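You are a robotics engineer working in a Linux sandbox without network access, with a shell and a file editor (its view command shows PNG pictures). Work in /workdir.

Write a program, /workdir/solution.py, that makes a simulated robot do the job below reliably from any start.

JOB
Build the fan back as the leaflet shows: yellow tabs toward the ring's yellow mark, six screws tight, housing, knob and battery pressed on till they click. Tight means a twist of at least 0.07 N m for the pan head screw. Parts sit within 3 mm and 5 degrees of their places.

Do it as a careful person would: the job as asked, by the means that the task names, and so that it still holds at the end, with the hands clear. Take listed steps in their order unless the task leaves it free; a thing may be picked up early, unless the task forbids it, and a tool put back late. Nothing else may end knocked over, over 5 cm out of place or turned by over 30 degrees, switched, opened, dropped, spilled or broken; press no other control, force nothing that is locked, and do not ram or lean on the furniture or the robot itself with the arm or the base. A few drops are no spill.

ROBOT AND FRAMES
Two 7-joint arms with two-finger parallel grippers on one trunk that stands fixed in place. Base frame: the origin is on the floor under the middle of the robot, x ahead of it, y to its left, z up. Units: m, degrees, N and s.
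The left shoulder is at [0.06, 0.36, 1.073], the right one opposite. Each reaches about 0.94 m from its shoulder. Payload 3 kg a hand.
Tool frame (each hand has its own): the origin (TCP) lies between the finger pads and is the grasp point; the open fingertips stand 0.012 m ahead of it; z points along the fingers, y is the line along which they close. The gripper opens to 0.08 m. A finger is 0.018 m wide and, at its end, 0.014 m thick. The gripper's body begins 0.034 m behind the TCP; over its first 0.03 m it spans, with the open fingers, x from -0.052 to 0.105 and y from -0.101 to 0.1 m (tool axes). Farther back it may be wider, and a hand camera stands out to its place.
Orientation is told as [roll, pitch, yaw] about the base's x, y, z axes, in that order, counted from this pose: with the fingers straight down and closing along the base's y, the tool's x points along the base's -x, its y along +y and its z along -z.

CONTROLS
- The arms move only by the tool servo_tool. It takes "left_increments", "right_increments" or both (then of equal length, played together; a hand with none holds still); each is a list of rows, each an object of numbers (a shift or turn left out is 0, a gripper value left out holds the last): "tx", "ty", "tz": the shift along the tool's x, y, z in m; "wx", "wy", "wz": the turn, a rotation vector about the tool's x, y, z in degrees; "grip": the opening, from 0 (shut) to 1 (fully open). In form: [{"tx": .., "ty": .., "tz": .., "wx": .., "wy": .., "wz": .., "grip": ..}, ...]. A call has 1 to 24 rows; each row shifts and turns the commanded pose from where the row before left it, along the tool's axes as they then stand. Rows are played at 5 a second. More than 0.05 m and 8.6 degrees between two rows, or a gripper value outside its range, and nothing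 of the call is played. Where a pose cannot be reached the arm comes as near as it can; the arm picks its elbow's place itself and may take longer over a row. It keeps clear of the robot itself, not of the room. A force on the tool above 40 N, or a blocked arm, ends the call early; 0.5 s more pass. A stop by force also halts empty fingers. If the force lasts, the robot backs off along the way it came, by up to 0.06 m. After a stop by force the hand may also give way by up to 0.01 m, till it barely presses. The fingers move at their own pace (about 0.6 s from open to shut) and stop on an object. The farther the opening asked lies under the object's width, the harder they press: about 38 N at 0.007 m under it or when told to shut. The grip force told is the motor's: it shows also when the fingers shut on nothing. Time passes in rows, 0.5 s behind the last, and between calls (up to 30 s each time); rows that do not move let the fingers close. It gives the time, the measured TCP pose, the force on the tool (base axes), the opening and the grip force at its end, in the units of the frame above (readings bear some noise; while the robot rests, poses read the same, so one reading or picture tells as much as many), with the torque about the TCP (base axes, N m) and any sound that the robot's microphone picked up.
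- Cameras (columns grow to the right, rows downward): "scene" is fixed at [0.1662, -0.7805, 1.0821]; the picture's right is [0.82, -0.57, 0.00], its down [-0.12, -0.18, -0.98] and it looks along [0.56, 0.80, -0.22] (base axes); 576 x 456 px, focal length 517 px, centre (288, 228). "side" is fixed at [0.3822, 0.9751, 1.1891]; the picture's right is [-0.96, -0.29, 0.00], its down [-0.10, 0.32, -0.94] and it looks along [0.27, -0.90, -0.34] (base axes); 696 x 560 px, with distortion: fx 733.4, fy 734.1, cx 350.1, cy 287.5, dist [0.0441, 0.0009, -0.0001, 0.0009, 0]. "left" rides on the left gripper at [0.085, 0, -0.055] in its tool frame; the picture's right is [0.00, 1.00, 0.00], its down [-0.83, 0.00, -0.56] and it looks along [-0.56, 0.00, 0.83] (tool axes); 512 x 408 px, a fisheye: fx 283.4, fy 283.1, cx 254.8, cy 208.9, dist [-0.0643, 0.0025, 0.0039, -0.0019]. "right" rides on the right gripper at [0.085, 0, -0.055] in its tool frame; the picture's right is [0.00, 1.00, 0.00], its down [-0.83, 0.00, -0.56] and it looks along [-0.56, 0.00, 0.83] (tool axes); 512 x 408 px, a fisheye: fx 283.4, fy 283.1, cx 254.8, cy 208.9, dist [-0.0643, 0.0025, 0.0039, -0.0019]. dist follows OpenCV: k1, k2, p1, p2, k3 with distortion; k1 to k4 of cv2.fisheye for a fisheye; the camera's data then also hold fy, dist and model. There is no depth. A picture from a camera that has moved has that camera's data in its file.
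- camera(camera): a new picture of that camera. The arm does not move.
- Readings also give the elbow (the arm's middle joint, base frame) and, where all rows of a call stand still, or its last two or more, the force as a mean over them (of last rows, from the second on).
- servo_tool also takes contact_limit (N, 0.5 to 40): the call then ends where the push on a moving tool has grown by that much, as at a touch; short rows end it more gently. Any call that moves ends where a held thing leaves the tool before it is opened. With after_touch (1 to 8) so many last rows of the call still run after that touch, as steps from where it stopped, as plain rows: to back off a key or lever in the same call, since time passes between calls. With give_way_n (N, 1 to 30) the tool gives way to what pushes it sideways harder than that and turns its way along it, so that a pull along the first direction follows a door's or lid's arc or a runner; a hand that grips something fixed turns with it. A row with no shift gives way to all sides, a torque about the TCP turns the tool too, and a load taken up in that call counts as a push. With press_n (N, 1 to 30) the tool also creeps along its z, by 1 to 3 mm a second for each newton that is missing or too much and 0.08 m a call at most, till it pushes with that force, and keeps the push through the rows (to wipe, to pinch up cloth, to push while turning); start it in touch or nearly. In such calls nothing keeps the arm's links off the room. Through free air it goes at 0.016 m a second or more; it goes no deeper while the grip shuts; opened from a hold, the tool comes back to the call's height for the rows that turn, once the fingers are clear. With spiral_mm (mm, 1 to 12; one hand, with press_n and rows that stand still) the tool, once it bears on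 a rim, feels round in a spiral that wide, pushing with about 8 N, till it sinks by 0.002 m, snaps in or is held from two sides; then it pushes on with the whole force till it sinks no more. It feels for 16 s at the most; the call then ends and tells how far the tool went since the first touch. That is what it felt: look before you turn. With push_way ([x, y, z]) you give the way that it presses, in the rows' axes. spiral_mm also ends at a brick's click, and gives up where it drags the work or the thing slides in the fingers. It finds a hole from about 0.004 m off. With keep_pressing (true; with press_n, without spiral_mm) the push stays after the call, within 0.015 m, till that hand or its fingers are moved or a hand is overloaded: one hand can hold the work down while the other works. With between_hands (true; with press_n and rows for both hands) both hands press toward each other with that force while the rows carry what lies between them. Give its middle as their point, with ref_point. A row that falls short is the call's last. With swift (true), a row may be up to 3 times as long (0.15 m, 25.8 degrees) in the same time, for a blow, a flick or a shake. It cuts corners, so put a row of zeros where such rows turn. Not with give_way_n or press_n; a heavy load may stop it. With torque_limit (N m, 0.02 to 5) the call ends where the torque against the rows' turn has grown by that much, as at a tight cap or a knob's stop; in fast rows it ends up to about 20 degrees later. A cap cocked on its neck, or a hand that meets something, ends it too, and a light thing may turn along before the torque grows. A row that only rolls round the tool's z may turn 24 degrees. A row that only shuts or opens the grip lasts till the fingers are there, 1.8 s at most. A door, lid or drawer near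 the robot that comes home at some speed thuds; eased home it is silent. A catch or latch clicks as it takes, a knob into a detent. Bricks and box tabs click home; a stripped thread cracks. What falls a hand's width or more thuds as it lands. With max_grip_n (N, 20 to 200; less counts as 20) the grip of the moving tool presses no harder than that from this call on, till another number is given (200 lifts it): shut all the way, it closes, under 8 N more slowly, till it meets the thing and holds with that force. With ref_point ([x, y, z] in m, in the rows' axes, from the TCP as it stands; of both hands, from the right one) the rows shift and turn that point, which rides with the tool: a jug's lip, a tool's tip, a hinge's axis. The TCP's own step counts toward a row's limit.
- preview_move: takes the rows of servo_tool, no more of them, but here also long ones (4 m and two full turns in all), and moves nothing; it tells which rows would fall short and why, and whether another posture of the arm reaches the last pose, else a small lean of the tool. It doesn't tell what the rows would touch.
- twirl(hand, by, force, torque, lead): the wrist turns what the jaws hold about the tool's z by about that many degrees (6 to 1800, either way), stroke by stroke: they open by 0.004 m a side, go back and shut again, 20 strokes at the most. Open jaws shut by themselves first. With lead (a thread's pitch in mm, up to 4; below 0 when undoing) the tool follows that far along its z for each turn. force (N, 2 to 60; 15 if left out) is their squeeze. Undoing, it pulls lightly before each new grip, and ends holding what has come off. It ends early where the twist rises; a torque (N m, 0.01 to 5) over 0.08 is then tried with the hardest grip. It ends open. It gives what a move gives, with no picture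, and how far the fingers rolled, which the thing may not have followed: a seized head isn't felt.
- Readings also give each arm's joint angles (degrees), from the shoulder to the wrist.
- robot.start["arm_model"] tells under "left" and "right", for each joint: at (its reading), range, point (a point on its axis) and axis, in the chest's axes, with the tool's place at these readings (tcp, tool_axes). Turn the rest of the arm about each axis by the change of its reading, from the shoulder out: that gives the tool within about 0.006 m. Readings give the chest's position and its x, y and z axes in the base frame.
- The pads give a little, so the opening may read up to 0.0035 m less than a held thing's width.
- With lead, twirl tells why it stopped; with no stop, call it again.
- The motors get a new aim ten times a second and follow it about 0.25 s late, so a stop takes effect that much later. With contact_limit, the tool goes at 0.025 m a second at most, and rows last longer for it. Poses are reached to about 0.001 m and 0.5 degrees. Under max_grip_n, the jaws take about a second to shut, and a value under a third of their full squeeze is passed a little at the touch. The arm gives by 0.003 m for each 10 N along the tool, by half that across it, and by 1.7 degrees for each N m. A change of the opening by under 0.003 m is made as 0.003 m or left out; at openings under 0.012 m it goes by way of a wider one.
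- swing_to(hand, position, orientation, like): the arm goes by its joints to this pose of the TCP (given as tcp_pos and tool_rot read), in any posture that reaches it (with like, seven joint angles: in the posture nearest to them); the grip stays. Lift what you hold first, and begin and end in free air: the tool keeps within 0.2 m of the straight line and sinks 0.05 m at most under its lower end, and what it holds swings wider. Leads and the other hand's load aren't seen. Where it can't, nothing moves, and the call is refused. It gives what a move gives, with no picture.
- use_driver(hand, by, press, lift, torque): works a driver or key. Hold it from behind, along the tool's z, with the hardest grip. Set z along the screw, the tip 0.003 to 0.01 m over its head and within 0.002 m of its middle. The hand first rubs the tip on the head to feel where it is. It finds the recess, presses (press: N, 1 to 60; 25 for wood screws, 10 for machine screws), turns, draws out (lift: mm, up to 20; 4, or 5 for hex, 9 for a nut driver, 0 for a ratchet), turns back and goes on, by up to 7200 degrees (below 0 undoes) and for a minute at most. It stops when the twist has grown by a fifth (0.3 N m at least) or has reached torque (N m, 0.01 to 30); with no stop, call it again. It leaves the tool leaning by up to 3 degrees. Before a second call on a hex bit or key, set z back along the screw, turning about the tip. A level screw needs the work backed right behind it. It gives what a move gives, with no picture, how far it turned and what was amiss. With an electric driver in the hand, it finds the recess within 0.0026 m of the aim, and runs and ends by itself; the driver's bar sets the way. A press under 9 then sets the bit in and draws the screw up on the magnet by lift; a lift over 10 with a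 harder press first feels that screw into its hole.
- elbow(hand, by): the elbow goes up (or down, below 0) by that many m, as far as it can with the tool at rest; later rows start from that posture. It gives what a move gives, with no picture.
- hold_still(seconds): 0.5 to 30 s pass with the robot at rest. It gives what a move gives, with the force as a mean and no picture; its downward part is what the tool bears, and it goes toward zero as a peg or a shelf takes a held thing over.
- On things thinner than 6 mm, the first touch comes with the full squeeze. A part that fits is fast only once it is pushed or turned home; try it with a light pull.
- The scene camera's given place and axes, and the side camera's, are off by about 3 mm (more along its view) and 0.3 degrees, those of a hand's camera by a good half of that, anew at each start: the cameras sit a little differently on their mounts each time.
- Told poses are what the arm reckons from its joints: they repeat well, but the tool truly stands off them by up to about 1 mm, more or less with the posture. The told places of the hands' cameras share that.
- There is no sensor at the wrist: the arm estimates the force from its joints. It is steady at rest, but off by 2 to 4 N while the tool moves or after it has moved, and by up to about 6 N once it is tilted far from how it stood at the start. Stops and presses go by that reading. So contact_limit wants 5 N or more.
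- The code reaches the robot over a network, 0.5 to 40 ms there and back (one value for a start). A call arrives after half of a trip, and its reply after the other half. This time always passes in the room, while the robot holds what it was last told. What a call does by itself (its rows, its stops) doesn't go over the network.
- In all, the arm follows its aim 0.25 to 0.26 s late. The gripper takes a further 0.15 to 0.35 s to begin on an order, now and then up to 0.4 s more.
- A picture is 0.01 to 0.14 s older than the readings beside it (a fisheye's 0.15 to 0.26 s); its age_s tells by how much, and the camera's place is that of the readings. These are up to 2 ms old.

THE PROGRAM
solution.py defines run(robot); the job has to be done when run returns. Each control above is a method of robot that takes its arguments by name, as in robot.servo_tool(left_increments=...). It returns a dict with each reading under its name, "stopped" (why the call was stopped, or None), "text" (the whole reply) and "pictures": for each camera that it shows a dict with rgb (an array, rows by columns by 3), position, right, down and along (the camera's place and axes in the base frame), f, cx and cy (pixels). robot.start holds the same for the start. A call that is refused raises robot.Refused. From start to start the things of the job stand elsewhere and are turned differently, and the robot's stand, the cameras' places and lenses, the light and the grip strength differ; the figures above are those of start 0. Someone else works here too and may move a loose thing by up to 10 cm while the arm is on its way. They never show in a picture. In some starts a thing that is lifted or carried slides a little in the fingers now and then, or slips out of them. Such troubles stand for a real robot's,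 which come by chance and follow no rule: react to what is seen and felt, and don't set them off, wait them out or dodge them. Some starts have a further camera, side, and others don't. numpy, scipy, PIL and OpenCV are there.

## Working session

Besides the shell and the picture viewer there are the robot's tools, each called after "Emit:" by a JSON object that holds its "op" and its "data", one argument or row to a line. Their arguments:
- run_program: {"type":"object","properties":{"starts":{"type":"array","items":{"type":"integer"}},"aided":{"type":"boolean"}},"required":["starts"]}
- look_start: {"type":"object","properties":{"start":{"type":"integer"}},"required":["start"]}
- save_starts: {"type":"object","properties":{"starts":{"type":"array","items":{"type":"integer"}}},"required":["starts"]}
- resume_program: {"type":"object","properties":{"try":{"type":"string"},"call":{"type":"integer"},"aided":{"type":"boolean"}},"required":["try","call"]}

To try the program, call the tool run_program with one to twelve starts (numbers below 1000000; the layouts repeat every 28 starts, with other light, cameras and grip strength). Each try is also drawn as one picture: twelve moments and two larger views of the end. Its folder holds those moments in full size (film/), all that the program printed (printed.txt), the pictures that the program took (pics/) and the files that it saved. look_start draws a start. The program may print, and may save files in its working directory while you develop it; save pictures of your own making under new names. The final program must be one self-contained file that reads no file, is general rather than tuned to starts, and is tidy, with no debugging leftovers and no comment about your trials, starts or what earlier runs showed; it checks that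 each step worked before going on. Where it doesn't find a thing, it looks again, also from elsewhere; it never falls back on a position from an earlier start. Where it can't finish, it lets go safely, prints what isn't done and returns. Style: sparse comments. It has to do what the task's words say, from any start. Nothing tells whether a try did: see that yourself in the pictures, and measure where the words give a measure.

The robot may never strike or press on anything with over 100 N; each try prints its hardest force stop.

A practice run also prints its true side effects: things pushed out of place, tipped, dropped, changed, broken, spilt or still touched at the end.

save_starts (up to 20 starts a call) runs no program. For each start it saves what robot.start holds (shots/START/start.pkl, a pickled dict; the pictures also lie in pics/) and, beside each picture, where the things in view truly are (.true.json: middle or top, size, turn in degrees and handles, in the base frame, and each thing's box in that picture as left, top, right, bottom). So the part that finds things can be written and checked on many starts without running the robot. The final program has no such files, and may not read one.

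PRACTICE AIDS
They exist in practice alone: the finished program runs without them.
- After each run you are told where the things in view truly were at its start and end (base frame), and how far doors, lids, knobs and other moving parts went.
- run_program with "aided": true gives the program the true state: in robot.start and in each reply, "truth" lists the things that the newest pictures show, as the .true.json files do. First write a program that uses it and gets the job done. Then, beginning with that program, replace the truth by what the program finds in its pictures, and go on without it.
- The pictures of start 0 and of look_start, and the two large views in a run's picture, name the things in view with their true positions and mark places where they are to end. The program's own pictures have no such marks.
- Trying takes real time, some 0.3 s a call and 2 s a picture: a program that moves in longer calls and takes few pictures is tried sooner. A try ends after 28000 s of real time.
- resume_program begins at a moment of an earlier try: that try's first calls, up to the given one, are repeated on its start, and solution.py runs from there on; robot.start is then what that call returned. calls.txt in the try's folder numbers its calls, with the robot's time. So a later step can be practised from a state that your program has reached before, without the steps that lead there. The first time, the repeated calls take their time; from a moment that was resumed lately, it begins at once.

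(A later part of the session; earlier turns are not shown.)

```bash
cd /workdir && ls && wc -l prog/*.py && cat prog/a_geom.py prog/b_view.py
```

```text
build.py
dry.py
e1.py
ed.py
ev.py
exp
keep
lg
lgs
lib.py
m1.py
meas.py
mont.py
pics
prog
runs
shots
solution.py
src
start0
sv.py
t1.py
t10.py
t11.py
t12.py
t13.py
t14.py
t15.py
t16.py
t17.py
t18.py
t19.py
t2.py
t20.py
t21.py
t22.py
t23.py
t24.py
t25.py
t26.py
t27.py
t28.py
t3.py
t4.py
t5.py
t6.py
t7.py
t8.py
t9.py
tr.py
v
w.py
   277 prog/a_geom.py
    60 prog/b_view.py
   317 prog/b_wsight.py
   194 prog/c_arm.py
   224 prog/d_plan.py
   322 prog/e_work.py
   512 prog/f_job.py
    86 prog/z_dev.py
  1992 total
"""Builds the fan back: guard, four screws, handle, two screws, housing, knob and battery."""
from collections import namedtuple
from contextlib import suppress
from functools import cached_property, lru_cache
from itertools import pairwise, product

import cv2
import numpy as np
from scipy import ndimage
from scipy.optimize import minimize
from scipy.spatial import ConvexHull
from scipy.spatial.transform import Rotation

BENCH = 0.75
UP = np.array([0.0, 0.0, 1.0])
FINGERS_DOWN = np.diag([-1.0, 1.0, -1.0])


class Setback(Exception):
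    """A step went wrong and may be tried again."""


class NoGrasp(Setback):
    """A thing cannot be taken where it is thought to lie."""


class Refusal(Setback):
    """The robot did not accept a call."""


class GiveUp(Exception):
    """The job cannot be finished."""


# Poses are 4 x 4 matrices, lengths metres, angles degrees.

def pose(place=(0, 0, 0), axes=np.eye(3)):
    result = np.eye(4)
    result[:3, :3], result[:3, 3] = axes, place
    return result


def turn(vector):
    return Rotation.from_rotvec(vector, degrees=True).as_matrix()


def flat(place, yaw=0.0):
    return pose(place, turn(UP * yaw))


def tool_axes(yaw, pitch=0.0, roll=0.0):
    return Rotation.from_euler('xyz', [roll, pitch, yaw], degrees=True).as_matrix() @ FINGERS_DOWN


def tool_angles(tool):
    return Rotation.from_matrix(tool[..., :3, :3] @ FINGERS_DOWN).as_euler('xyz', degrees=True)


def inverse(frame):
    return np.linalg.inv(frame)


def apply(frame, points):
    points = np.asarray(points, float)
    offset = frame[..., :3, 3] if points.ndim == 1 else frame[..., None, :3, 3]
    return points @ np.swapaxes(frame[..., :3, :3], -1, -2) + offset


def shifted(frame, by):
    result = np.array(frame)
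    result[..., :3, 3] += by
    return result


def at_height(frame, height):
    result = np.array(frame)
    result[..., 2, 3] = height
    return result


def swivelled(frame, point, vector):
    return pose(point, turn(vector)) @ pose(-np.asarray(point)) @ frame


def yaw_of(frame):
    return np.degrees(np.arctan2(frame[..., 1, 0], frame[..., 0, 0]))


def levelled(frame, height):
    return flat([*frame[:2, 3], height], yaw_of(frame))


def angle_between(a, b):
    trace = np.sum(a[..., :3, :3] * b[..., :3, :3], (-1, -2))
    return np.degrees(np.arccos(np.clip((trace - 1) / 2, -1, 1)))


def length(vector):
    return np.linalg.norm(vector, axis=-1)


def apart(a, b):
    return length(a[..., :3, 3] - b[..., :3, 3])


def wrap(angle, period=360.0):
    return (angle + period / 2) % period - period / 2


# Weights on log(r, g, b) that rise from a solid's surroundings to the solid.
ANY = (0.0, 0.0, 0.0)
DARK = (-0.33, -0.34, -0.33)
LIGHT = (0.33, 0.34, 0.33)
WARM = (1.4, -0.7, -0.7)
YELLOW = (0.9, 0.5, -1.0)
BLUE = (-0.3, -1.3, 1.8)
STEEL = (-0.3, 0.0, 1.2)


class Solid:
    """A convex piece. Its outline is looked for in pictures if it has a tone."""

    def __init__(self, points, tone=None, opaque=True):
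        self.points, self.tone, self.opaque = np.array(points, float), tone, opaque
        hull = ConvexHull(self.points)
        self.planes = np.unique(hull.equations.round(6), axis=0)
        edges = [(np.delete(hull.simplices[i], k), (i, j))
                 for i, row in enumerate(hull.neighbors) for k, j in enumerate(row)
                 if i < j and hull.equations[i, :3] @ hull.equations[j, :3] < 0.9999]
        self.ends = self.points[[ends for ends, _ in edges]]
        self.sides = hull.equations[[list(sides) for _, sides in edges]]

    def moved(self, frame):
        return Solid(apply(frame, self.points), self.tone, self.opaque)

    def distance(self, points):
        return (points @ self.planes[:, :3].T + self.planes[:, 3]).max(-1)

    def outline(self, eye):
        facing = self.sides @ np.append(eye, 1) > 0
        return self.ends[facing[:, 0] != facing[:, 1]]

    def hides(self, points, eye, margin):
        start = points @ self.planes[:, :3].T + self.planes[:, 3] - margin
        slope = (eye - points) @ self.planes[:, :3].T + 1e-12
        crossing = -start / slope
        return np.where(slope < 0, crossing, 0).max(1) < np.where(slope > 0, crossing, 1).min(1)


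# The builders below take millimetres.

def box(x, y, z, tone=None, corner=0.0):
    outline = [(x[i] - np.sign(i - .5) * corner * (1 - np.cos(a)), y[j] - np.sign(j - .5) * corner * (1 - np.sin(a)))
               for i in (0, 1) for j in (0, 1) for a in np.radians([0, 45, 90])]
    return Solid(np.array([(*point, level) for point in outline for level in z]) / 1000, tone)


def lathe(profile, tone=None, at=(0, 0), facets=20, opaque=True):
    angles = np.arange(facets) * 2 * np.pi / facets
    points = [(at[0] + r * np.cos(a), at[1] + r * np.sin(a), z) for z, r in profile for a in angles]
    return Solid(np.array(points) / 1000, tone, opaque)


def bore(x, y, z, radius, tone=DARK):
    return lathe([(z + .25, radius), (z + .3, radius)], tone, (x, y), 12)


def rod(a, b, radius, tone=None):
    ball = np.array([v / length(v) for v in np.array(list(product((-1, 0, 1), repeat=3))) if v.any()]) * radius
    return Solid(np.vstack([ball + a, ball + b]) / 1000, tone)


def arc(radii, angles, z, tone=None):
    points = [(r * np.cos(a), r * np.sin(a), level) for r in radii for a in np.radians(angles) for level in z]
    return Solid(np.array(points) / 1000, tone)


def round_about(solids, yaws):
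    return [solid.moved(flat((0, 0, 0), yaw)) for yaw in yaws for solid in solids]


def handle_half(side):
    y = 45 * side
    return [box((-19.5, 19.5), (y - 9, y + 9), (0, 2.3), ANY, 2), box((-19, -3), (y - 8, y + 8), (2, 10), ANY),
            bore(10, y, 2.3, 2.6, ANY), rod((-11, y, 8), (-11, y, 22), 6.2, ANY),
            rod((-11, y, 22), (-11, 41 * side, 33.5), 6.2, ANY),
            rod((-11, 41 * side, 33.5), (-11, 34 * side, 39), 6.2, ANY)]


# Each thing's frame has its origin under its middle. In the fan's parts, -x points to the yellow mark.
BLOCK_HOLES = [(x, y, 20) for x in (-15, 15) for y in (-30, 0, 30)]
SHAPES = {
    'block': [box((-30, 30), (-45, 45), (0, 20), BLUE, 2), *(bore(*hole, 2.15) for hole in BLOCK_HOLES)],
    'stand': [box((-35, 35), (-95, 95), (0, 70), WARM), bore(0, 42, 70, 4.5), lathe([(70, 3), (100, 3)], at=(0, -42)),
              lathe([(100, 11), (165, 15), (188, 14), (196, 8)], YELLOW, (0, -42))],
    'driver': [Solid(np.vstack([box((-21, 21), (-21, 21), (116, 215), corner=5).points,
                                box((-17, 17), (-17, 17), (114, 220), corner=4).points]), WARM),
               lathe([(86, 9), (114, 19)]), box((-30.8, 20), (-4, 4), (98, 106), WARM), lathe([(0, .6), (5, 2.7), (86, 2.7)], ANY)],
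    'jig': [box((-156, 156), (-156, 156), (0, 12), corner=25),
            *round_about([box((139, 155), (-24, 24), (12, 29)), lathe([(12, 9), (16, 9)], at=(135, 135))],
                         (0, 90, 180, 270))],
    'ring': [*(arc((122, 138), (a, a + 7.5), (0, 27), DARK) for a in np.arange(0, 360, 7.5)),
             arc((123.5, 136.5), (172, 188), (27.3, 27.5), YELLOW),
             *round_about([box((122, 138), y, (27, 31)) for y in ((-12, -9), (9, 12))], (45, 135, 225, 315))],
    'guard': [lathe([(0, 120.5), (20, 120.5), (40, 115), (52, 100), (58, 60)], facets=48, opaque=False),
              lathe([(57, 36), (58.5, 36)], ANY, facets=32), box((-22, 22), (-18, 18), (58.9, 73.3), ANY),
              *(box((-103.3, -56.7), (y - 12.7, y + 12.7), (55, 74), YELLOW) for y in (-45, 45)),
              *round_about([box((119.7, 138), (-7.8, 7.8), (5, 6.5), STEEL), bore(130, 0, 6.5, 2.65)],
                           (45, 135, 225, 315))],
    'handle': [*handle_half(1), *handle_half(-1), rod((-11, -34, 39), (-11, 34, 39), 6.2, ANY)],
    'housing': [box((-53.5, 53.5), (-27.5, 27.5), (0, 24), ANY, 4),
                lathe([(24.4, 3), (31, 3), (33, 1.5)], LIGHT, (-36, 0), 12),
                *(box(x, (-25, 25), (24.4, 33), ANY) for x in ((-11, -6.5), (48.5, 53))),
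                *(box((-11, 53), y, (24.4, 33), ANY) for y in ((-25, -20.5), (20.5, 25))),
                *(box((13, 29), (y - 1.3, y + 1.3), (24.4, 24.6), LIGHT) for y in (-10, 0, 10))],
    'knob': [lathe([(0, 11.6), (17, 11.6)], WARM)],
    'battery': [box((-27, 27), (-20, 20), (0, 8), ANY), box((-32.5, 32.5), (-25.5, 25.5), (8, 18), ANY, 4),
                box((-31, 31), (-24, 24), (18, 43.5), ANY, 4)],
    'screw': [lathe([(0, 1.9), (12, 1.9)], ANY, facets=12), lathe([(12, 4.1), (16, 4.1), (18, 2.7)], ANY, facets=12)],
}
DRIVER_SEAT = pose((0, 0.042, 0.006))
SHAPES['full stand'] = SHAPES['stand'] + [solid.moved(DRIVER_SEAT) for solid in SHAPES['driver']]


@lru_cache
def finger_solids(opening):
    half = opening * 500
    return round_about([box((-9, 9), (half, half + 13.5), (-8, 12)),
                        box((-10.5, 10.5), (half + 2, half + 25), (-34, -8))], (0, 180))


HAND_SOLIDS = [
    Solid([(x * s, y * t, z) for x, y, z in [(.02, .102, -.034), (.031, .104, -.075), (.031, .1, -.102)]
           for s in (-1, 1) for t in (-1, 1)]),
    box((-53, -20), (-17, 17), (-80, -41)), box((76, 113), (-16, 16), (-82, -46)),
    rod((30, 0, -105), (95, 0, -64), 9), lathe([(-100, 46), (-295, 46)], facets=12),
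    box((-46, 46), (-100, 100), (-145, -105), corner=40),
]


def surface_points(solids, spacing):
    points = []
    for solid in solids:
        for a, b, c in solid.points[ConvexHull(solid.points).simplices]:
            n = int(2 * max(length(a - b), length(b - c), length(c - a)) / spacing) + 1
            i, j = np.triu_indices(n + 1)
            points.append(a + np.outer(i, b - a) / n + np.outer(n - j, c - a) / n)
    points = np.vstack([solid.points for solid in solids] + points)
    return points[np.unique(np.round(points / spacing), axis=0, return_index=True)[1]]


def radius_of(solids):
    return max(length(solid.points[:, :2]).max() for solid in solids)


class Thing:
    """Something on the bench. With a carrier (a hand or another thing), `local` is its pose in that."""

    def __init__(self, kind, local, solids=None):
        self.kind, self.local, self.carrier = kind, local, None
        self.solids = SHAPES[kind] if solids is None else solids

    @property
    def pose(self):
        return self.local if self.carrier is None else self.carrier.pose @ self.local

    @property
    def place(self):
        return self.pose[:3, 3]

    def put(self, frame, carrier=None):
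        self.local, self.carrier = frame if carrier is None else inverse(carrier.pose) @ frame, carrier

    def rides_on(self, other):
        if isinstance(self.carrier, Thing) and self.carrier.rides_on(other):
            return True
        return other is not None and other in (self, self.carrier)


LENS = pose((0.085, 0, -0.055), turn((0, -34.22, 0)) @ turn((0, 0, 90)))


class View:
    """A picture from a hand's fisheye camera."""

    def __init__(self, picture, opening, lens_shift):
        self.rgb = np.ascontiguousarray(picture['rgb']).astype(np.float32)
        self.axes = Rotation.from_matrix(np.array([picture[k] for k in ('right', 'down', 'along')]).T).as_matrix()
        self.tool, self.opening = pose(picture['position'], self.axes) @ inverse(LENS), opening
        self.eye = apply(self.tool, LENS[:3, 3] + lens_shift)
        self.focal = np.array([picture['f'], picture['fy']])
        self.centre = np.array([picture['cx'], picture['cy']]) - 0.5
        self.bend = np.array([*picture['dist'][3::-1], 1.0])
        self.log = np.log(cv2.GaussianBlur(self.rgb, (0, 0), 0.7) + 14)

    def pixel(self, points):
        seen = (points - self.eye) @ self.axes
        radius = np.hypot(seen[..., 0], seen[..., 1]) + 1e-12
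        angle = np.minimum(np.arctan2(radius, seen[..., 2]), 1.5)
        return seen[..., :2] * (angle * np.polyval(self.bend, angle ** 2) / radius)[..., None] * self.focal + self.centre

    def ray(self, pixels):
        offset = (pixels - self.centre) / self.focal
        angle = radius = length(offset) + 1e-12
        for _ in range(8):
            angle = radius / np.polyval(self.bend, np.minimum(angle, 1.5) ** 2)
        return np.concatenate([offset * (np.sin(angle) / radius)[..., None], np.cos(angle)[..., None]], -1) @ self.axes.T

    def point(self, pixels, height):
        ray = self.ray(pixels)
        return self.eye + ray * ((height - self.eye[2]) / ray[..., 2])[..., None]

    def frames(self, pixels, border=3):
        inside = np.all((pixels >= border) & (pixels < np.array(self.rgb.shape[1::-1]) - border), -1)
        return inside & (length((pixels - self.centre) / self.focal) < 0.95)

    @cached_property
    def open_pixels(self):
        """1 where the picture shows the room, 0 where it shows the hand itself or nothing."""
        pixels = np.dstack(np.meshgrid(*map(np.arange, self.rgb.shape[1::-1])))
        mask = self.frames(pixels).astype(np.uint8)
        mask[(self.ray(pixels) @ self.tool[:3, :3]) @ (0.36, 0, 0.93) < 0] = 0
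        for solid in finger_solids(self.opening):
            cv2.fillConvexPoly(mask, cv2.convexHull(self.pixel(apply(self.tool, solid.points)).astype(np.int32)), 0)
        return cv2.erode(mask, np.ones((7, 7), np.uint8)).astype(np.float32)

    @cached_property
    def colours(self):
        red, blue = self.log[..., 0] - self.log[..., 1], self.log[..., 2] - self.log[..., 1]
        light = self.log.mean(2) - np.median(self.log[-8:, 200:312])
        tests = {'blue': (blue > 0.19) & (red < -0.15), 'mat': red < -0.36, 'orange': red > 0.33,
                 'yellow': blue < -0.66, 'wood': (blue < -0.2) & (red > 0), 'pale': light > -0.12, 'grey': red < 9}
        label = np.argmax(list(tests.values()), 0)
        return {name: (label == i) * self.open_pixels for i, name in enumerate(tests)}

    def sample(self, image, points):
        return cv2.remap(image, self.pixel(points).astype(np.float32), None, cv2.INTER_LINEAR)
```

```bash
cd /workdir && cat prog/b_wsight.py prog/c_arm.py
```

```text
def edge_points(view, ends, inside, spacing):
    """Points along edges, with their normals in the picture, which point towards `inside`."""
    span = np.cumsum(np.append(0, np.minimum(length(np.diff(view.pixel(ends), axis=1))[:, 0], 500) + 1e-9))
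    at = np.arange(spacing / 2, span[-1], spacing)
    index = np.searchsorted(span, at) - 1
    along = ends[index, 1] - ends[index, 0]
    points = ends[index, 0] + along * ((at - span[index]) / np.diff(span)[index])[:, None]
    pixels = view.pixel(points)
    normals = (view.pixel(points + along * 0.01) - pixels)[:, ::-1] * (1, -1)
    inward = np.sum(normals * (view.pixel(points + (inside - points) * 0.01) - pixels), 1)
    return points, normals * (np.sign(inward) / length(normals))[:, None]


def visible_outline(view, solids, frame, others, spacing=3.0):
    """Points, normals and tones of the part of an outline that the view should show."""
    eye = apply(inverse(frame), view.eye)
    pieces = []
    for number, solid in enumerate(solids):
        if solid.tone is not None:
            points, normals = edge_points(view, apply(frame, solid.outline(eye)), apply(frame, solid.points.mean(0)), spacing)
            pieces.append(np.hstack([points, normals, np.tile([*solid.tone, number], (len(points), 1))]))
    found = np.vstack(pieces)
    found = found[view.frames(view.pixel(found[:, :3]), 4)]
    column, row = view.pixel(found[:, :3]).astype(int).T
    found = found[view.open_pixels[row, column] > 0]
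    for group, place in [(solids, frame)] + [(other.solids, other.pose) for other in others]:
        points, eye = apply(inverse(place), found[:, :3]), apply(inverse(place), view.eye)
        hidden = np.zeros(len(found), bool)
        for number, solid in enumerate(group):
            if solid.opaque:
                hidden |= solid.hides(points, eye, 0.0002) & (found[:, 8] != number) if place is frame \
                    else solid.hides(points, eye, -0.001)
        found = found[~hidden]
    return found[:, :3], found[:, 3:5], found[:, 5:8]


def edge_strength(view, points, normals, tones, reach, step):
    """From 0 to 1, how much of an edge there is at each step along each normal."""
    offsets = np.arange(-reach, reach + 1) * step
    line = view.pixel(points)[:, None] + normals[:, None] * offsets[:, None]
    colour = sum(cv2.remap(view.rgb, (line + side * normals[:, None, ::-1] * (1, -1)).astype(np.float32), None,
                           cv2.INTER_LINEAR, borderMode=cv2.BORDER_REPLICATE) for side in (-1, 0, 1)) / 3
    level = ndimage.gaussian_filter1d(colour, 2.5 / step, 1) + 14
    rise = ndimage.gaussian_filter1d(colour, 0.7 / step, 1, order=1) / step / level
    grey = rise.mean(2)
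    either = np.sqrt(grey ** 2 + 3 * np.sum((rise - grey[..., None]) ** 2, 2))
    signed = np.maximum(np.einsum('ijk,ik->ij', rise, tones), 0)
    strength = np.where(tones.any(1)[:, None], signed, either) * level.mean(2)
    return strength / (ndimage.maximum_filter1d(strength, int(5 / step) | 1, 1) + 0.04 * level.mean(2))


def align(outline, frame, views, motions, pivot=(0, 0, 0)):
    """Moves a frame by up to each of the motions (shift, turn) until its outline lies on edges."""
    motions = np.array(motions, float)
    count = {1: 41, 2: 25, 3: 15}.get(len(motions), 9)
    trials = np.array(list(product(np.linspace(-1, 1, count), repeat=len(motions))), np.float32)
    for _ in range(4):
        centre, score, total = apply(frame, pivot), np.zeros(len(trials)), 0
        for view in views:
            points, normals, tones = outline(view, frame)
            if len(points) < 6:
                continue
            points, normals, tones = (a[::len(a) // 400 + 1] for a in (points, normals, tones))
            moves = motions[:, None, :3] + np.cross(np.radians(motions[:, None, 3:]), points - centre)
            rates = np.sum((view.pixel(points + moves * 0.01) - view.pixel(points)) * normals, 2) * 100
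            widest = np.abs(rates).sum(0).max()
            step = np.clip(widest / 30, 0.12, 1.0)
            reach = int((widest + 6) / step)
            strength = edge_strength(view, points, normals, tones, reach, step)
            blur = np.median(length(rates.T)) / count / step
            strength = ndimage.gaussian_filter1d(strength, max(0.6 * blur, 0.01), 1)
            score += strength[np.arange(len(points)), np.rint(trials @ rates / step).astype(int) + reach].sum(1)
            total += len(points)
        if not total:
            return frame, 0.0
        move = trials[np.argmax(score / total - 0.002 * length(trials) ** 2)] @ motions
        frame = shifted(swivelled(frame, centre, move[3:]), move[:3])
        motions = motions / 3.3
    return frame, score.max() / total


def sliding(shift, yaw=0):
    return [(shift, 0, 0, 0, 0, 0), (0, shift, 0, 0, 0, 0)] + [(0, 0, 0, 0, 0, yaw)] * bool(yaw)


def fit(solids, frame, views, motions, others=(), pivot=(0, 0, 0), radius=np.inf):
    """Aligns the part of a thing's outline that lies within the radius of its pivot."""
    def outline(view, trial):
        found = visible_outline(view, solids, trial, others, 3.0 if np.isinf(radius) else 1.0)
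        return [column[length(found[0] - apply(trial, pivot)) < radius] for column in found]
    return align(outline, frame, views, motions, pivot)


PAD_EDGES = np.array([[(9.9, 40.5, 8.8), (9.9, 48.5, 8.8)], [(9.9, 49.2, 7.9), (9.9, 49.2, -5.1)],
                      [(9.9, 47.3, -6.9), (9.9, 40.0, -14.6)], [(9.9, 38.5, -15.3), (9.9, 33.5, -15.3)]]) / 1000


def lens_shift(view):
    """How far a camera sits from its told place, from where it shows the pads of the open fingers."""
    def pads(_, tool):
        found = [edge_points(view, apply(tool, PAD_EDGES * (1, side, 1)), apply(tool, (0.009, 0.041 * side, -0.003)), 1.5)
                 for side in (1, -1)]
        points, normals = map(np.vstack, zip(*found))
        return points, normals, np.tile(DARK, (len(points), 1))
    axes = view.tool[:3, :3]
    motions = [(*axes @ shift, 0, 0, 0) for shift in [(0, .007, 0), (.004, 0, .0055), (-.008, 0, .006)]]
    return (view.tool - align(pads, view.tool, [view], motions)[0])[:3, 3] @ axes


def plane_points(centre, half, cell, height):
    x, y = (centre[i] + np.arange(-int(half[i] / cell), int(half[i] / cell) + 1) * cell for i in (0, 1))
    return np.stack(np.meshgrid(x, y, [height]), -1)[:, :, 0].astype(np.float32)


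def shadow(view, corners, points):
    """The polygon that a solid covers in a horizontal grid, in sixteenths of a cell."""
    drop = np.maximum(view.eye[2] - corners[:, 2], 0.01)
    cast = view.eye + (corners - view.eye) * ((view.eye[2] - points[0, 0, 2]) / drop)[:, None]
    cell = points[0, 1, 0] - points[0, 0, 0]
    return cv2.convexHull(np.rint((cast - points[0, 0])[:, :2] / cell * 16).astype(np.int32))


def unhidden(view, points, others):
    """1 at the points of a horizontal grid that none of the others hides."""
    clear = np.ones(points.shape[:2], np.uint8)
    for thing in others:
        frame = thing.pose
        for solid in thing.solids:
            corners = apply(frame, solid.points)
            if corners[:, 2].max() > points[0, 0, 2] - 0.002:
                corners[:, 2] = np.maximum(corners[:, 2], points[0, 0, 2] - 0.003)
                cv2.fillConvexPoly(clear, shadow(view, corners, points), 0, shift=4)
    return clear


def votes(views, points, colour, others):
    """For each point, how many views show that colour, the mat, and anything at all."""
    return sum(view.sample(np.dstack([view.colours[colour], view.colours['mat'], view.open_pixels]), points)
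               * unhidden(view, points, others)[..., None] for view in views)


def off_mat(views, points, others):
    """Where the views show neither the mat nor one of the others, specks aside."""
    _, mat, seen = np.moveaxis(votes(views, points, 'mat', others), 2, 0)
    return ndimage.binary_opening(mat < 0.4 * seen, np.ones((5, 5)))


def backdrop(points, foreign, behind):
    """Wedges that cover what stands at the back of the mat, such as the leaflet."""
    wedges = []
    for line, taken in zip(points[::3], foreign[::3] & (points[::3, :, 0] > behind)):
        if taken.any():
            x, y, _ = line[taken.argmax()]
            wedges.append(Solid([(x + back, y + side, BENCH + up) for side in (-0.02, 0.02)
                                 for back, up in ((-0.005, 0), (0.17, 0.27), (0.2, 0.27), (0.2, 0))]))
    return wedges


# The colours of each kind's cross-sections, by their height in mm.
CUES = {
    'block': [(12, 'blue')], 'full stand': [(62, 'wood'), (135, 'orange'), (160, 'yellow'), (212, 'orange')],
    'ring': [(20, 'grey'), (27.4, 'yellow')],
    'guard': [(66, 'yellow'), (66, 'grey')], 'housing': [(14, 'grey')], 'battery': [(16, 'grey'), (38, 'grey')],
    'handle': [(1.5, 'grey'), (39, 'grey')], 'knob': [(10, 'orange')],
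}


def likely_poses(kind, views, centre, half, floor, others, count=4):
    """The best matches of a kind's cross-sections with the colours seen."""
    cell, yaws = 0.003, np.arange(0, 360, 10 if kind != 'knob' else 360)
    radius = radius_of(SHAPES[kind]) + 0.012
    scores = 0
    for height, colour in CUES[kind]:
        points = plane_points(centre, half, cell, floor + height / 1000)
        seen = votes(views, points, colour, others)
        seen = seen[..., 0] / (seen @ np.float32([0.7, 1.7, 0.3]) + 0.1)
        patch = plane_points((0, 0), (radius, radius), cell, height / 1000)
        inside = np.any([solid.distance(patch) < 0 for solid in SHAPES[kind]
                         if solid.tone and (solid.tone == YELLOW) == (colour == 'yellow')], 0)
        border = ndimage.binary_dilation(inside, iterations=3) & ~inside
        pattern = (inside / inside.sum() - border / border.sum()).astype(np.float32)
        middle = (len(pattern) // 2,) * 2
        scores += np.array([cv2.filter2D(seen, -1, cv2.warpAffine(
            pattern, cv2.getRotationMatrix2D(middle, -float(yaw), 1), pattern.shape)) for yaw in yaws])
    scores /= len(CUES[kind])
    for _ in range(count):
        k, row, column = np.unravel_index(scores.argmax(), scores.shape)
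        yield flat([*points[row, column, :2], floor], yaws[k]), scores[k, row, column]
        scores[np.abs(wrap(yaws - yaws[k])) < 45, max(row - 6, 0):row + 7, max(column - 6, 0):column + 7] = -1


def best_views(views, point, count=4):
    seeing = [view for view in views if view.sample(view.open_pixels, point[None, None])[0, 0] > 0.5]
    return sorted(seeing, key=lambda view: length(view.eye - point))[:count]


def find(kind, views, centre, half, floor, others):
    """The pose of a thing of that kind in the region, or None."""
    solids, results = SHAPES[kind], []
    for frame, match in likely_poses(kind, views, centre, half, floor, others):
        if match > 0.2:
            for shift in (max(0.01, radius_of(solids) / 10), 0.006):
                frame, score = fit(solids, frame, best_views(views, frame[:3, 3]), sliding(shift, 7), others)
            results.append((score + 0.3 * match, score, match, frame))
    if results:
        _, score, match, frame = max(results, key=lambda result: result[0])
        note('find', kind, [np.round(r[1:3], 2).tolist() for r in results])
        if score > 0.42:
            return frame
    return None


def label_is_reversed(view, battery):
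    """The battery's large lettering belongs on its +y half."""
    top = view.sample(view.log.mean(2), apply(battery, plane_points((0, 0), (0.021, 0.015), 0.0003, 0.044)))
    ink = np.abs(top - np.median(top, 0)).mean(1)
    return ink[len(ink) // 2:].sum() < ink[:len(ink) // 2].sum()


# A screw's frame has its origin at the tip. `foot` is the point under its head on what bears it.

def lying_screw(foot, heading=0.0):
    return flat(foot + UP * 0.0041, heading) @ pose(axes=turn((0, -79.1, 0))) @ pose((0, 0, -0.012))


def standing_screw(foot):
    return pose(foot - UP * 0.008)


def inverted_screw(foot):
    return pose(foot + UP * 0.018, turn((180, 0, 0)))


def metal_map(view, points, support, others):
    """How grey each point looks against what it lies on (the mat if support is None), and where that shows."""
    cell = points[0, 1, 0] - points[0, 0, 0]
    clear = unhidden(view, points, others)
    if support is not None:
        clear &= unhidden(view, points, [Thing(support.kind, support.pose, [s for s in support.solids[1:] if s.tone != DARK])])
        corners = apply(support.pose, support.solids[0].points)
        top = shadow(view, corners[corners[:, 2] > BENCH + 0.005], points)
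        clear &= cv2.fillConvexPoly(np.zeros_like(clear), top, 1, shift=4)
    clear = cv2.erode(clear, np.ones((int(0.0024 / cell) + 2 | 1,) * 2, np.uint8)) > 0
    clear &= view.sample(view.open_pixels, points) > 0.99
    colour = 'mat' if support is None else 'blue' if support.kind == 'block' else 'wood'
    ground = clear & (view.sample(view.colours[colour], points) > 0.9)
    if ground.sum() < 50:
        return np.zeros(clear.shape, np.float32), ground
    rgb = view.sample(view.rgb, points) + 3
    tint = rgb / rgb.sum(2, keepdims=True)
    usual = np.median(tint[ground], 0)
    return np.clip((tint - usual) @ (1 / 3 - usual) / np.sum((1 / 3 - usual) ** 2), 0, 0.85) * clear, clear


def top_of(support):
    return BENCH + (0 if support is None else support.solids[0].points[:, 2].max())


def screw_spots(views, centre, half, support, others):
    """Places where the views show a speck of metal, the clearest first."""
    points = plane_points(centre, half, 0.001, top_of(support) + 0.003)
    metal, weight = 0, 1e-6
    for view in views:
        grey, clear = metal_map(view, points, support, others)
        worth = clear * (view.eye[2] - BENCH) ** 2 / length(points - view.eye) ** 5 / 20
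        metal, weight = metal + cv2.GaussianBlur(grey, (0, 0), 1.5) * worth, weight + worth
    metal = metal / (weight + 0.05)
    labels, _ = ndimage.label(metal > 0.33)
    spots = []
    for number, area in enumerate(ndimage.find_objects(labels), 1):
        amount = metal[area] * (labels[area] == number)
        if amount.sum() > 12 and max(amount.shape) < 42:
            spots.append((amount.sum(), np.tensordot(amount, points[area], 2) / amount.sum()))
    note('spots', [int(s[0]) for s in spots])
    return [spot for _, spot in sorted(spots, key=lambda item: -item[0])]


def fit_screw(view, spot, support, others, likely='lying screw'):
    """The pose of a screw near the spot, and how well it matches."""
    floor = top_of(support)
    points = plane_points(spot, (0.03, 0.03), 0.0003, floor + 0.003)
    metal, clear = metal_map(view, points, support, others)
    clear &= ~ndimage.maximum_filter(ndimage.minimum_filter(metal > 0.35, 40), 70)
    nearby = cv2.GaussianBlur(metal * clear, (0, 0), 9) * np.exp(-(length(points - spot) / 0.025) ** 2)
    if nearby.max() < 0.12:
        return None, 0.0
    middle = np.append(points.reshape(-1, 3)[nearby.argmax(), :2], floor)
    clear &= length(points - middle) < 0.018

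    def placed(x, build):
        return build(middle + (x[0] / 1000, x[1] / 1000, 0), *np.multiply(x[2:], 10))

    def mismatch(x, build=lying_screw):
        drawn = np.zeros(metal.shape, np.uint8)
        for solid in SHAPES['screw']:
            corners = np.maximum(apply(placed(x, build), solid.points), (-np.inf, -np.inf, floor))
            cv2.fillConvexPoly(drawn, shadow(view, corners, points), 255, cv2.LINE_AA, 4)
        drawn = cv2.GaussianBlur(drawn.astype(np.float32), (0, 0), 1.5)
        if not drawn[clear].any():
            return 0.0
        return -np.corrcoef(drawn[clear], metal[clear])[0, 1] * (drawn[clear].sum() / drawn.sum()) ** 0.3

    x, y, heading = min(([np.cos(h * np.pi / 18), np.sin(h * np.pi / 18), h] for h in np.arange(0, 36, 1.5)), key=mismatch)
    starts = [([x, y, heading], lying_screw, 0), ([x * 4, y * 4, heading + 18], lying_screw, 0), ([0, 0], inverted_screw, 0)]
    if support is not None and support.kind == 'block':
        offsets = (apply(support.pose, np.array(BLOCK_HOLES) / 1000) - middle)[:, :2] * 1000
        starts += [(offset, standing_screw, 0.04) for offset in offsets if length(offset) < 14]
    results = []
    for start, build, bonus in starts:
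        result = minimize(mismatch, start, (build,), 'Nelder-Mead', options={
            'initial_simplex': np.vstack([start, start + np.eye(len(start))]), 'xatol': 0.03, 'fatol': 1e-3})
        if build is not standing_screw or length(result.x - start) < 6:
            results.append((placed(start if build is standing_screw else result.x, build), bonus - result.fun))
    note('screw fit', [round(r[1], 2) for r in results])
    return max(results, key=lambda result: result[1] + 0.03 * (attitude('screw', result[0]) == likely))


class Chain:
    """The kinematics of one arm, for many poses at once."""

    def __init__(self, model, chest):
        self.at, self.limits = np.array(model['at']), np.array(model['range']) + (1.0, -1.0)
        self.limits[3, 0] = 34
        self.axes = np.array(model['axis']) @ chest[:3, :3].T
        self.axes /= length(self.axes)[:, None]
        self.points = apply(chest, model['point'])
        self.tool = chest @ pose(model['tcp'], Rotation.from_matrix(np.array(model['tool_axes']).T).as_matrix())
        self.shoulder = self.points[1]
        self.base_sense, self.roll_sense = np.sign(self.axes[0, 2]), -np.sign(self.axes[6] @ self.tool[:3, 2])

    def bearing(self, tools):
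        offset = tools[..., :3, 3] - self.shoulder
        return np.degrees(np.arctan2(offset[..., 1], offset[..., 0]))

    def forward(self, joints):
        frame = np.tile(np.eye(4), (len(joints), 1, 1))
        axes, points = [], []
        for axis, point, angle in zip(self.axes, self.points, (joints - self.at).T):
            axes.append(frame[:, :3, :3] @ axis)
            points.append(apply(frame, point))
            step = np.tile(np.eye(4), (len(joints), 1, 1))
            step[:, :3, :3] = turn(np.outer(angle, axis))
            step[:, :3, 3] = point - step[:, :3, :3] @ point
            frame = frame @ step
        return frame @ self.tool, np.stack(axes, 1), np.stack(points, 1)

    def solve(self, tools, spare=3, near=None):
        """Joint angles, near the given ones or else with the elbow on top, and whether they reach the poses."""
        low, high = self.limits[:, 0] + spare, self.limits[:, 1] - spare
        bearing, middle = self.bearing(tools), self.limits[6].mean()
        joints = np.tile([0.0, 20.0, 0.0, 100.0, 0.0, 60.0, 0.0], (len(tools), 1))
        joints[:, 0] = bearing * self.base_sense
        joints[:, 6] = middle + wrap((tool_angles(tools)[:, 2] - bearing) * self.roll_sense - middle)
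        if near is not None:
            joints[:] = near
        free = np.tile([1.0, 1, near is not None, 1, 1, 1, 1], (len(tools), 1))
        for count in range(28):
            reached, axes, points = self.forward(joints)
            twist = Rotation.from_matrix(tools[:, :3, :3] @ np.swapaxes(reached[:, :3, :3], 1, 2)).as_rotvec()
            error = np.hstack([tools[:, :3, 3] - reached[:, :3, 3], twist * 0.3])
            if length(error).max() < 1e-4:
                break
            rates = np.concatenate([np.cross(axes, reached[:, None, :3, 3] - points), axes * 0.3], 2) * free[..., None]
            gram = np.swapaxes(rates, 1, 2) @ rates + np.eye(6) * (2e-5 + 0.05 * length(error) ** 2)[:, None, None]
            step = np.degrees((rates @ np.linalg.solve(gram, error[..., None]))[..., 0])
            wanted = joints + step / np.maximum(1, np.abs(step).max(1) / 25)[:, None]
            joints = np.clip(wanted, low, high)
            if count >= 10:
                free = ((joints > low) & (joints < high)).astype(float)
        return joints, (length(error) < 5e-4) & (np.abs(joints[:, 2]) < 40)

    def strain(self, joints):
        room = np.minimum(joints - self.limits[:, 0], self.limits[:, 1] - joints)
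        return np.sum(np.maximum(1 - room / (16, 16, 16, 26, 16, 16, 16), 0) ** 2, 1) * 2.5 + (joints[:, 2] / 30) ** 2

    def underside(self, joints):
        """Points under the wrist and the forearm."""
        _, axes, points = self.forward(joints)
        wrist, elbow, across = points[:, 5], points[:, 3], axes[:, 5]
        centres = np.stack([wrist + (elbow - wrist) * along + across * side
                            for along in (0, .15, .3, .5, .7) for side in (-.075, 0, .075)], 1)
        ball = np.array([v / length(v) for v in np.array(list(product((-1, 0, 1), (-1, 0, 1), (-1, 0)))) if v.any()])
        return (centres[:, :, None] + ball * 0.056).reshape(len(joints), -1, 3)


class Hand:
    """One arm with its gripper. `aim` is the pose that it was last told to take."""

    def __init__(self, link, side):
        self.link, self.side = link, side
        start = link.reply
        self.chain = Chain(start['arm_model'][side], pose(start['chest position'], np.array(start['chest axes']).T))
        self.aim = self.pose
        self.lens_shift, self.grasp, self.misses = np.zeros(3), None, []

    def reading(self, name):
        return np.array(self.link.reply[f'{self.side}_{name}'], float)

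    @property
    def pose(self):
        roll, pitch, yaw = self.reading('tool_rot')
        return pose(self.reading('tcp_pos'), tool_axes(yaw, pitch, roll))

    @property
    def width(self):
        return float(self.reading('width'))

    @staticmethod
    def rows(start, end, pace=0.045):
        spin = Rotation.from_matrix(start[:3, :3].T @ end[:3, :3]).as_rotvec(degrees=True)
        count = int(max(1, np.ceil(apart(start, end) / pace), np.ceil(length(spin) / 8.4)))
        shifts = [(end - start)[:3, 3] / count @ start[:3, :3] @ turn(spin * i / count) for i in range(count)]
        return [dict(zip(('tx', 'ty', 'tz', 'wx', 'wy', 'wz'), map(float, [*shift, *spin / count]))) for shift in shifts]

    def play(self, rows, **options):
        for first in range(0, len(rows), 24):
            reply = self.link.call('servo_tool', **{f'{self.side}_increments': rows[first:first + 24]}, **options)
            why = reply['stopped'] or ''
            if 'out of reach' in reply['text']:
                self.aim = self.pose
                raise Setback(f'the {self.side} arm fell short')
            if 'left the tool' in why or 'blocked' in why or why and not options:
                self.aim = self.pose
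                raise Setback(why)
            if why:
                break
        return reply

    def follow(self, *poses, pace=0.03):
        rows = [row for start, end in pairwise((self.aim, *poses)) if not np.allclose(start, end)
                for row in self.rows(start, end, pace)]
        self.aim = poses[-1]
        if rows:
            self.play(rows)

    def swing(self, tool, joints):
        """Goes by short strides, since the robot may choose a way of its own for a long one."""
        start = self.reading('joint angles')
        postures = np.linspace(start, joints, int(np.abs(joints - start).max() / 35) + 2)[1:]
        for aim, posture in zip([*self.chain.forward(postures)[0][:-1], tool], postures):
            note('swinging', posture)
            try:
                reply = self.link.call('swing_to', hand=self.side, position=aim[:3, 3].tolist(),
                                       orientation=tool_angles(aim).tolist(), like=posture.tolist())
            except Refusal:
                note('refused')
                self.follow(aim)
                continue
            note('swung', aim, posture)
            self.aim = aim
            if reply['stopped'] or apart(self.pose, aim) > 0.01:
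                self.aim = self.pose
                raise Setback(reply['stopped'] or f'the {self.side} arm fell short')

    def lift(self, by, pace=0.015):
        self.follow(shifted(self.aim, UP * by), pace=pace)

    def settle(self, points):
        """Corrects the hand until those points of the tool stand where they were told to."""
        for _ in range(3):
            if length(apply(self.aim, points) - apply(self.pose, points)).max() < 0.0007:
                break
            self.play([{key: 0.8 * value for key, value in row.items()} for row in self.rows(self.pose, self.aim)])

    def catch_up(self):
        self.aim = at_height(self.aim, self.pose[2, 3])

    def probe(self, height, pace=0.003, force=6):
        """Goes down or up until the TCP is at that height; tells whether something stopped it first."""
        end = at_height(self.aim, height)
        rows, self.aim = self.rows(self.aim, end, pace), end
        touched = self.play(rows, contact_limit=force)['stopped'] is not None
        if touched:
            self.catch_up()
        return touched

    def press(self, force, rows=5, **options):
        reply = self.play([{'tz': 0.0}] * rows, press_n=force, push_way=(-self.aim[2, :3]).tolist(), **options)
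        if reply['stopped']:
            self.aim = self.pose
        self.catch_up()
        return reply

    def grip(self, opening):
        self.play([{'grip': float(np.clip(opening / 0.08, 0, 1))}])

    def open_wide(self):
        if self.width < 0.078:
            self.grip(0.08)

    def picture(self):
        self.play([{'tz': 0.0}])
        picture = self.link.call('camera', camera=self.side)['pictures'][self.side]
        return View(picture, self.width, self.lens_shift)


class Link:
    """The robot, and its newest readings."""

    def __init__(self, robot):
        self.robot, self.reply = robot, dict(robot.start)

    def call(self, name, **arguments):
        try:
            reply = getattr(self.robot, name)(**arguments)
        except self.robot.Refused as refusal:
            raise Refusal(f'{name} was refused: {refusal}') from refusal
        self.reply.update(reply)
        return reply
```

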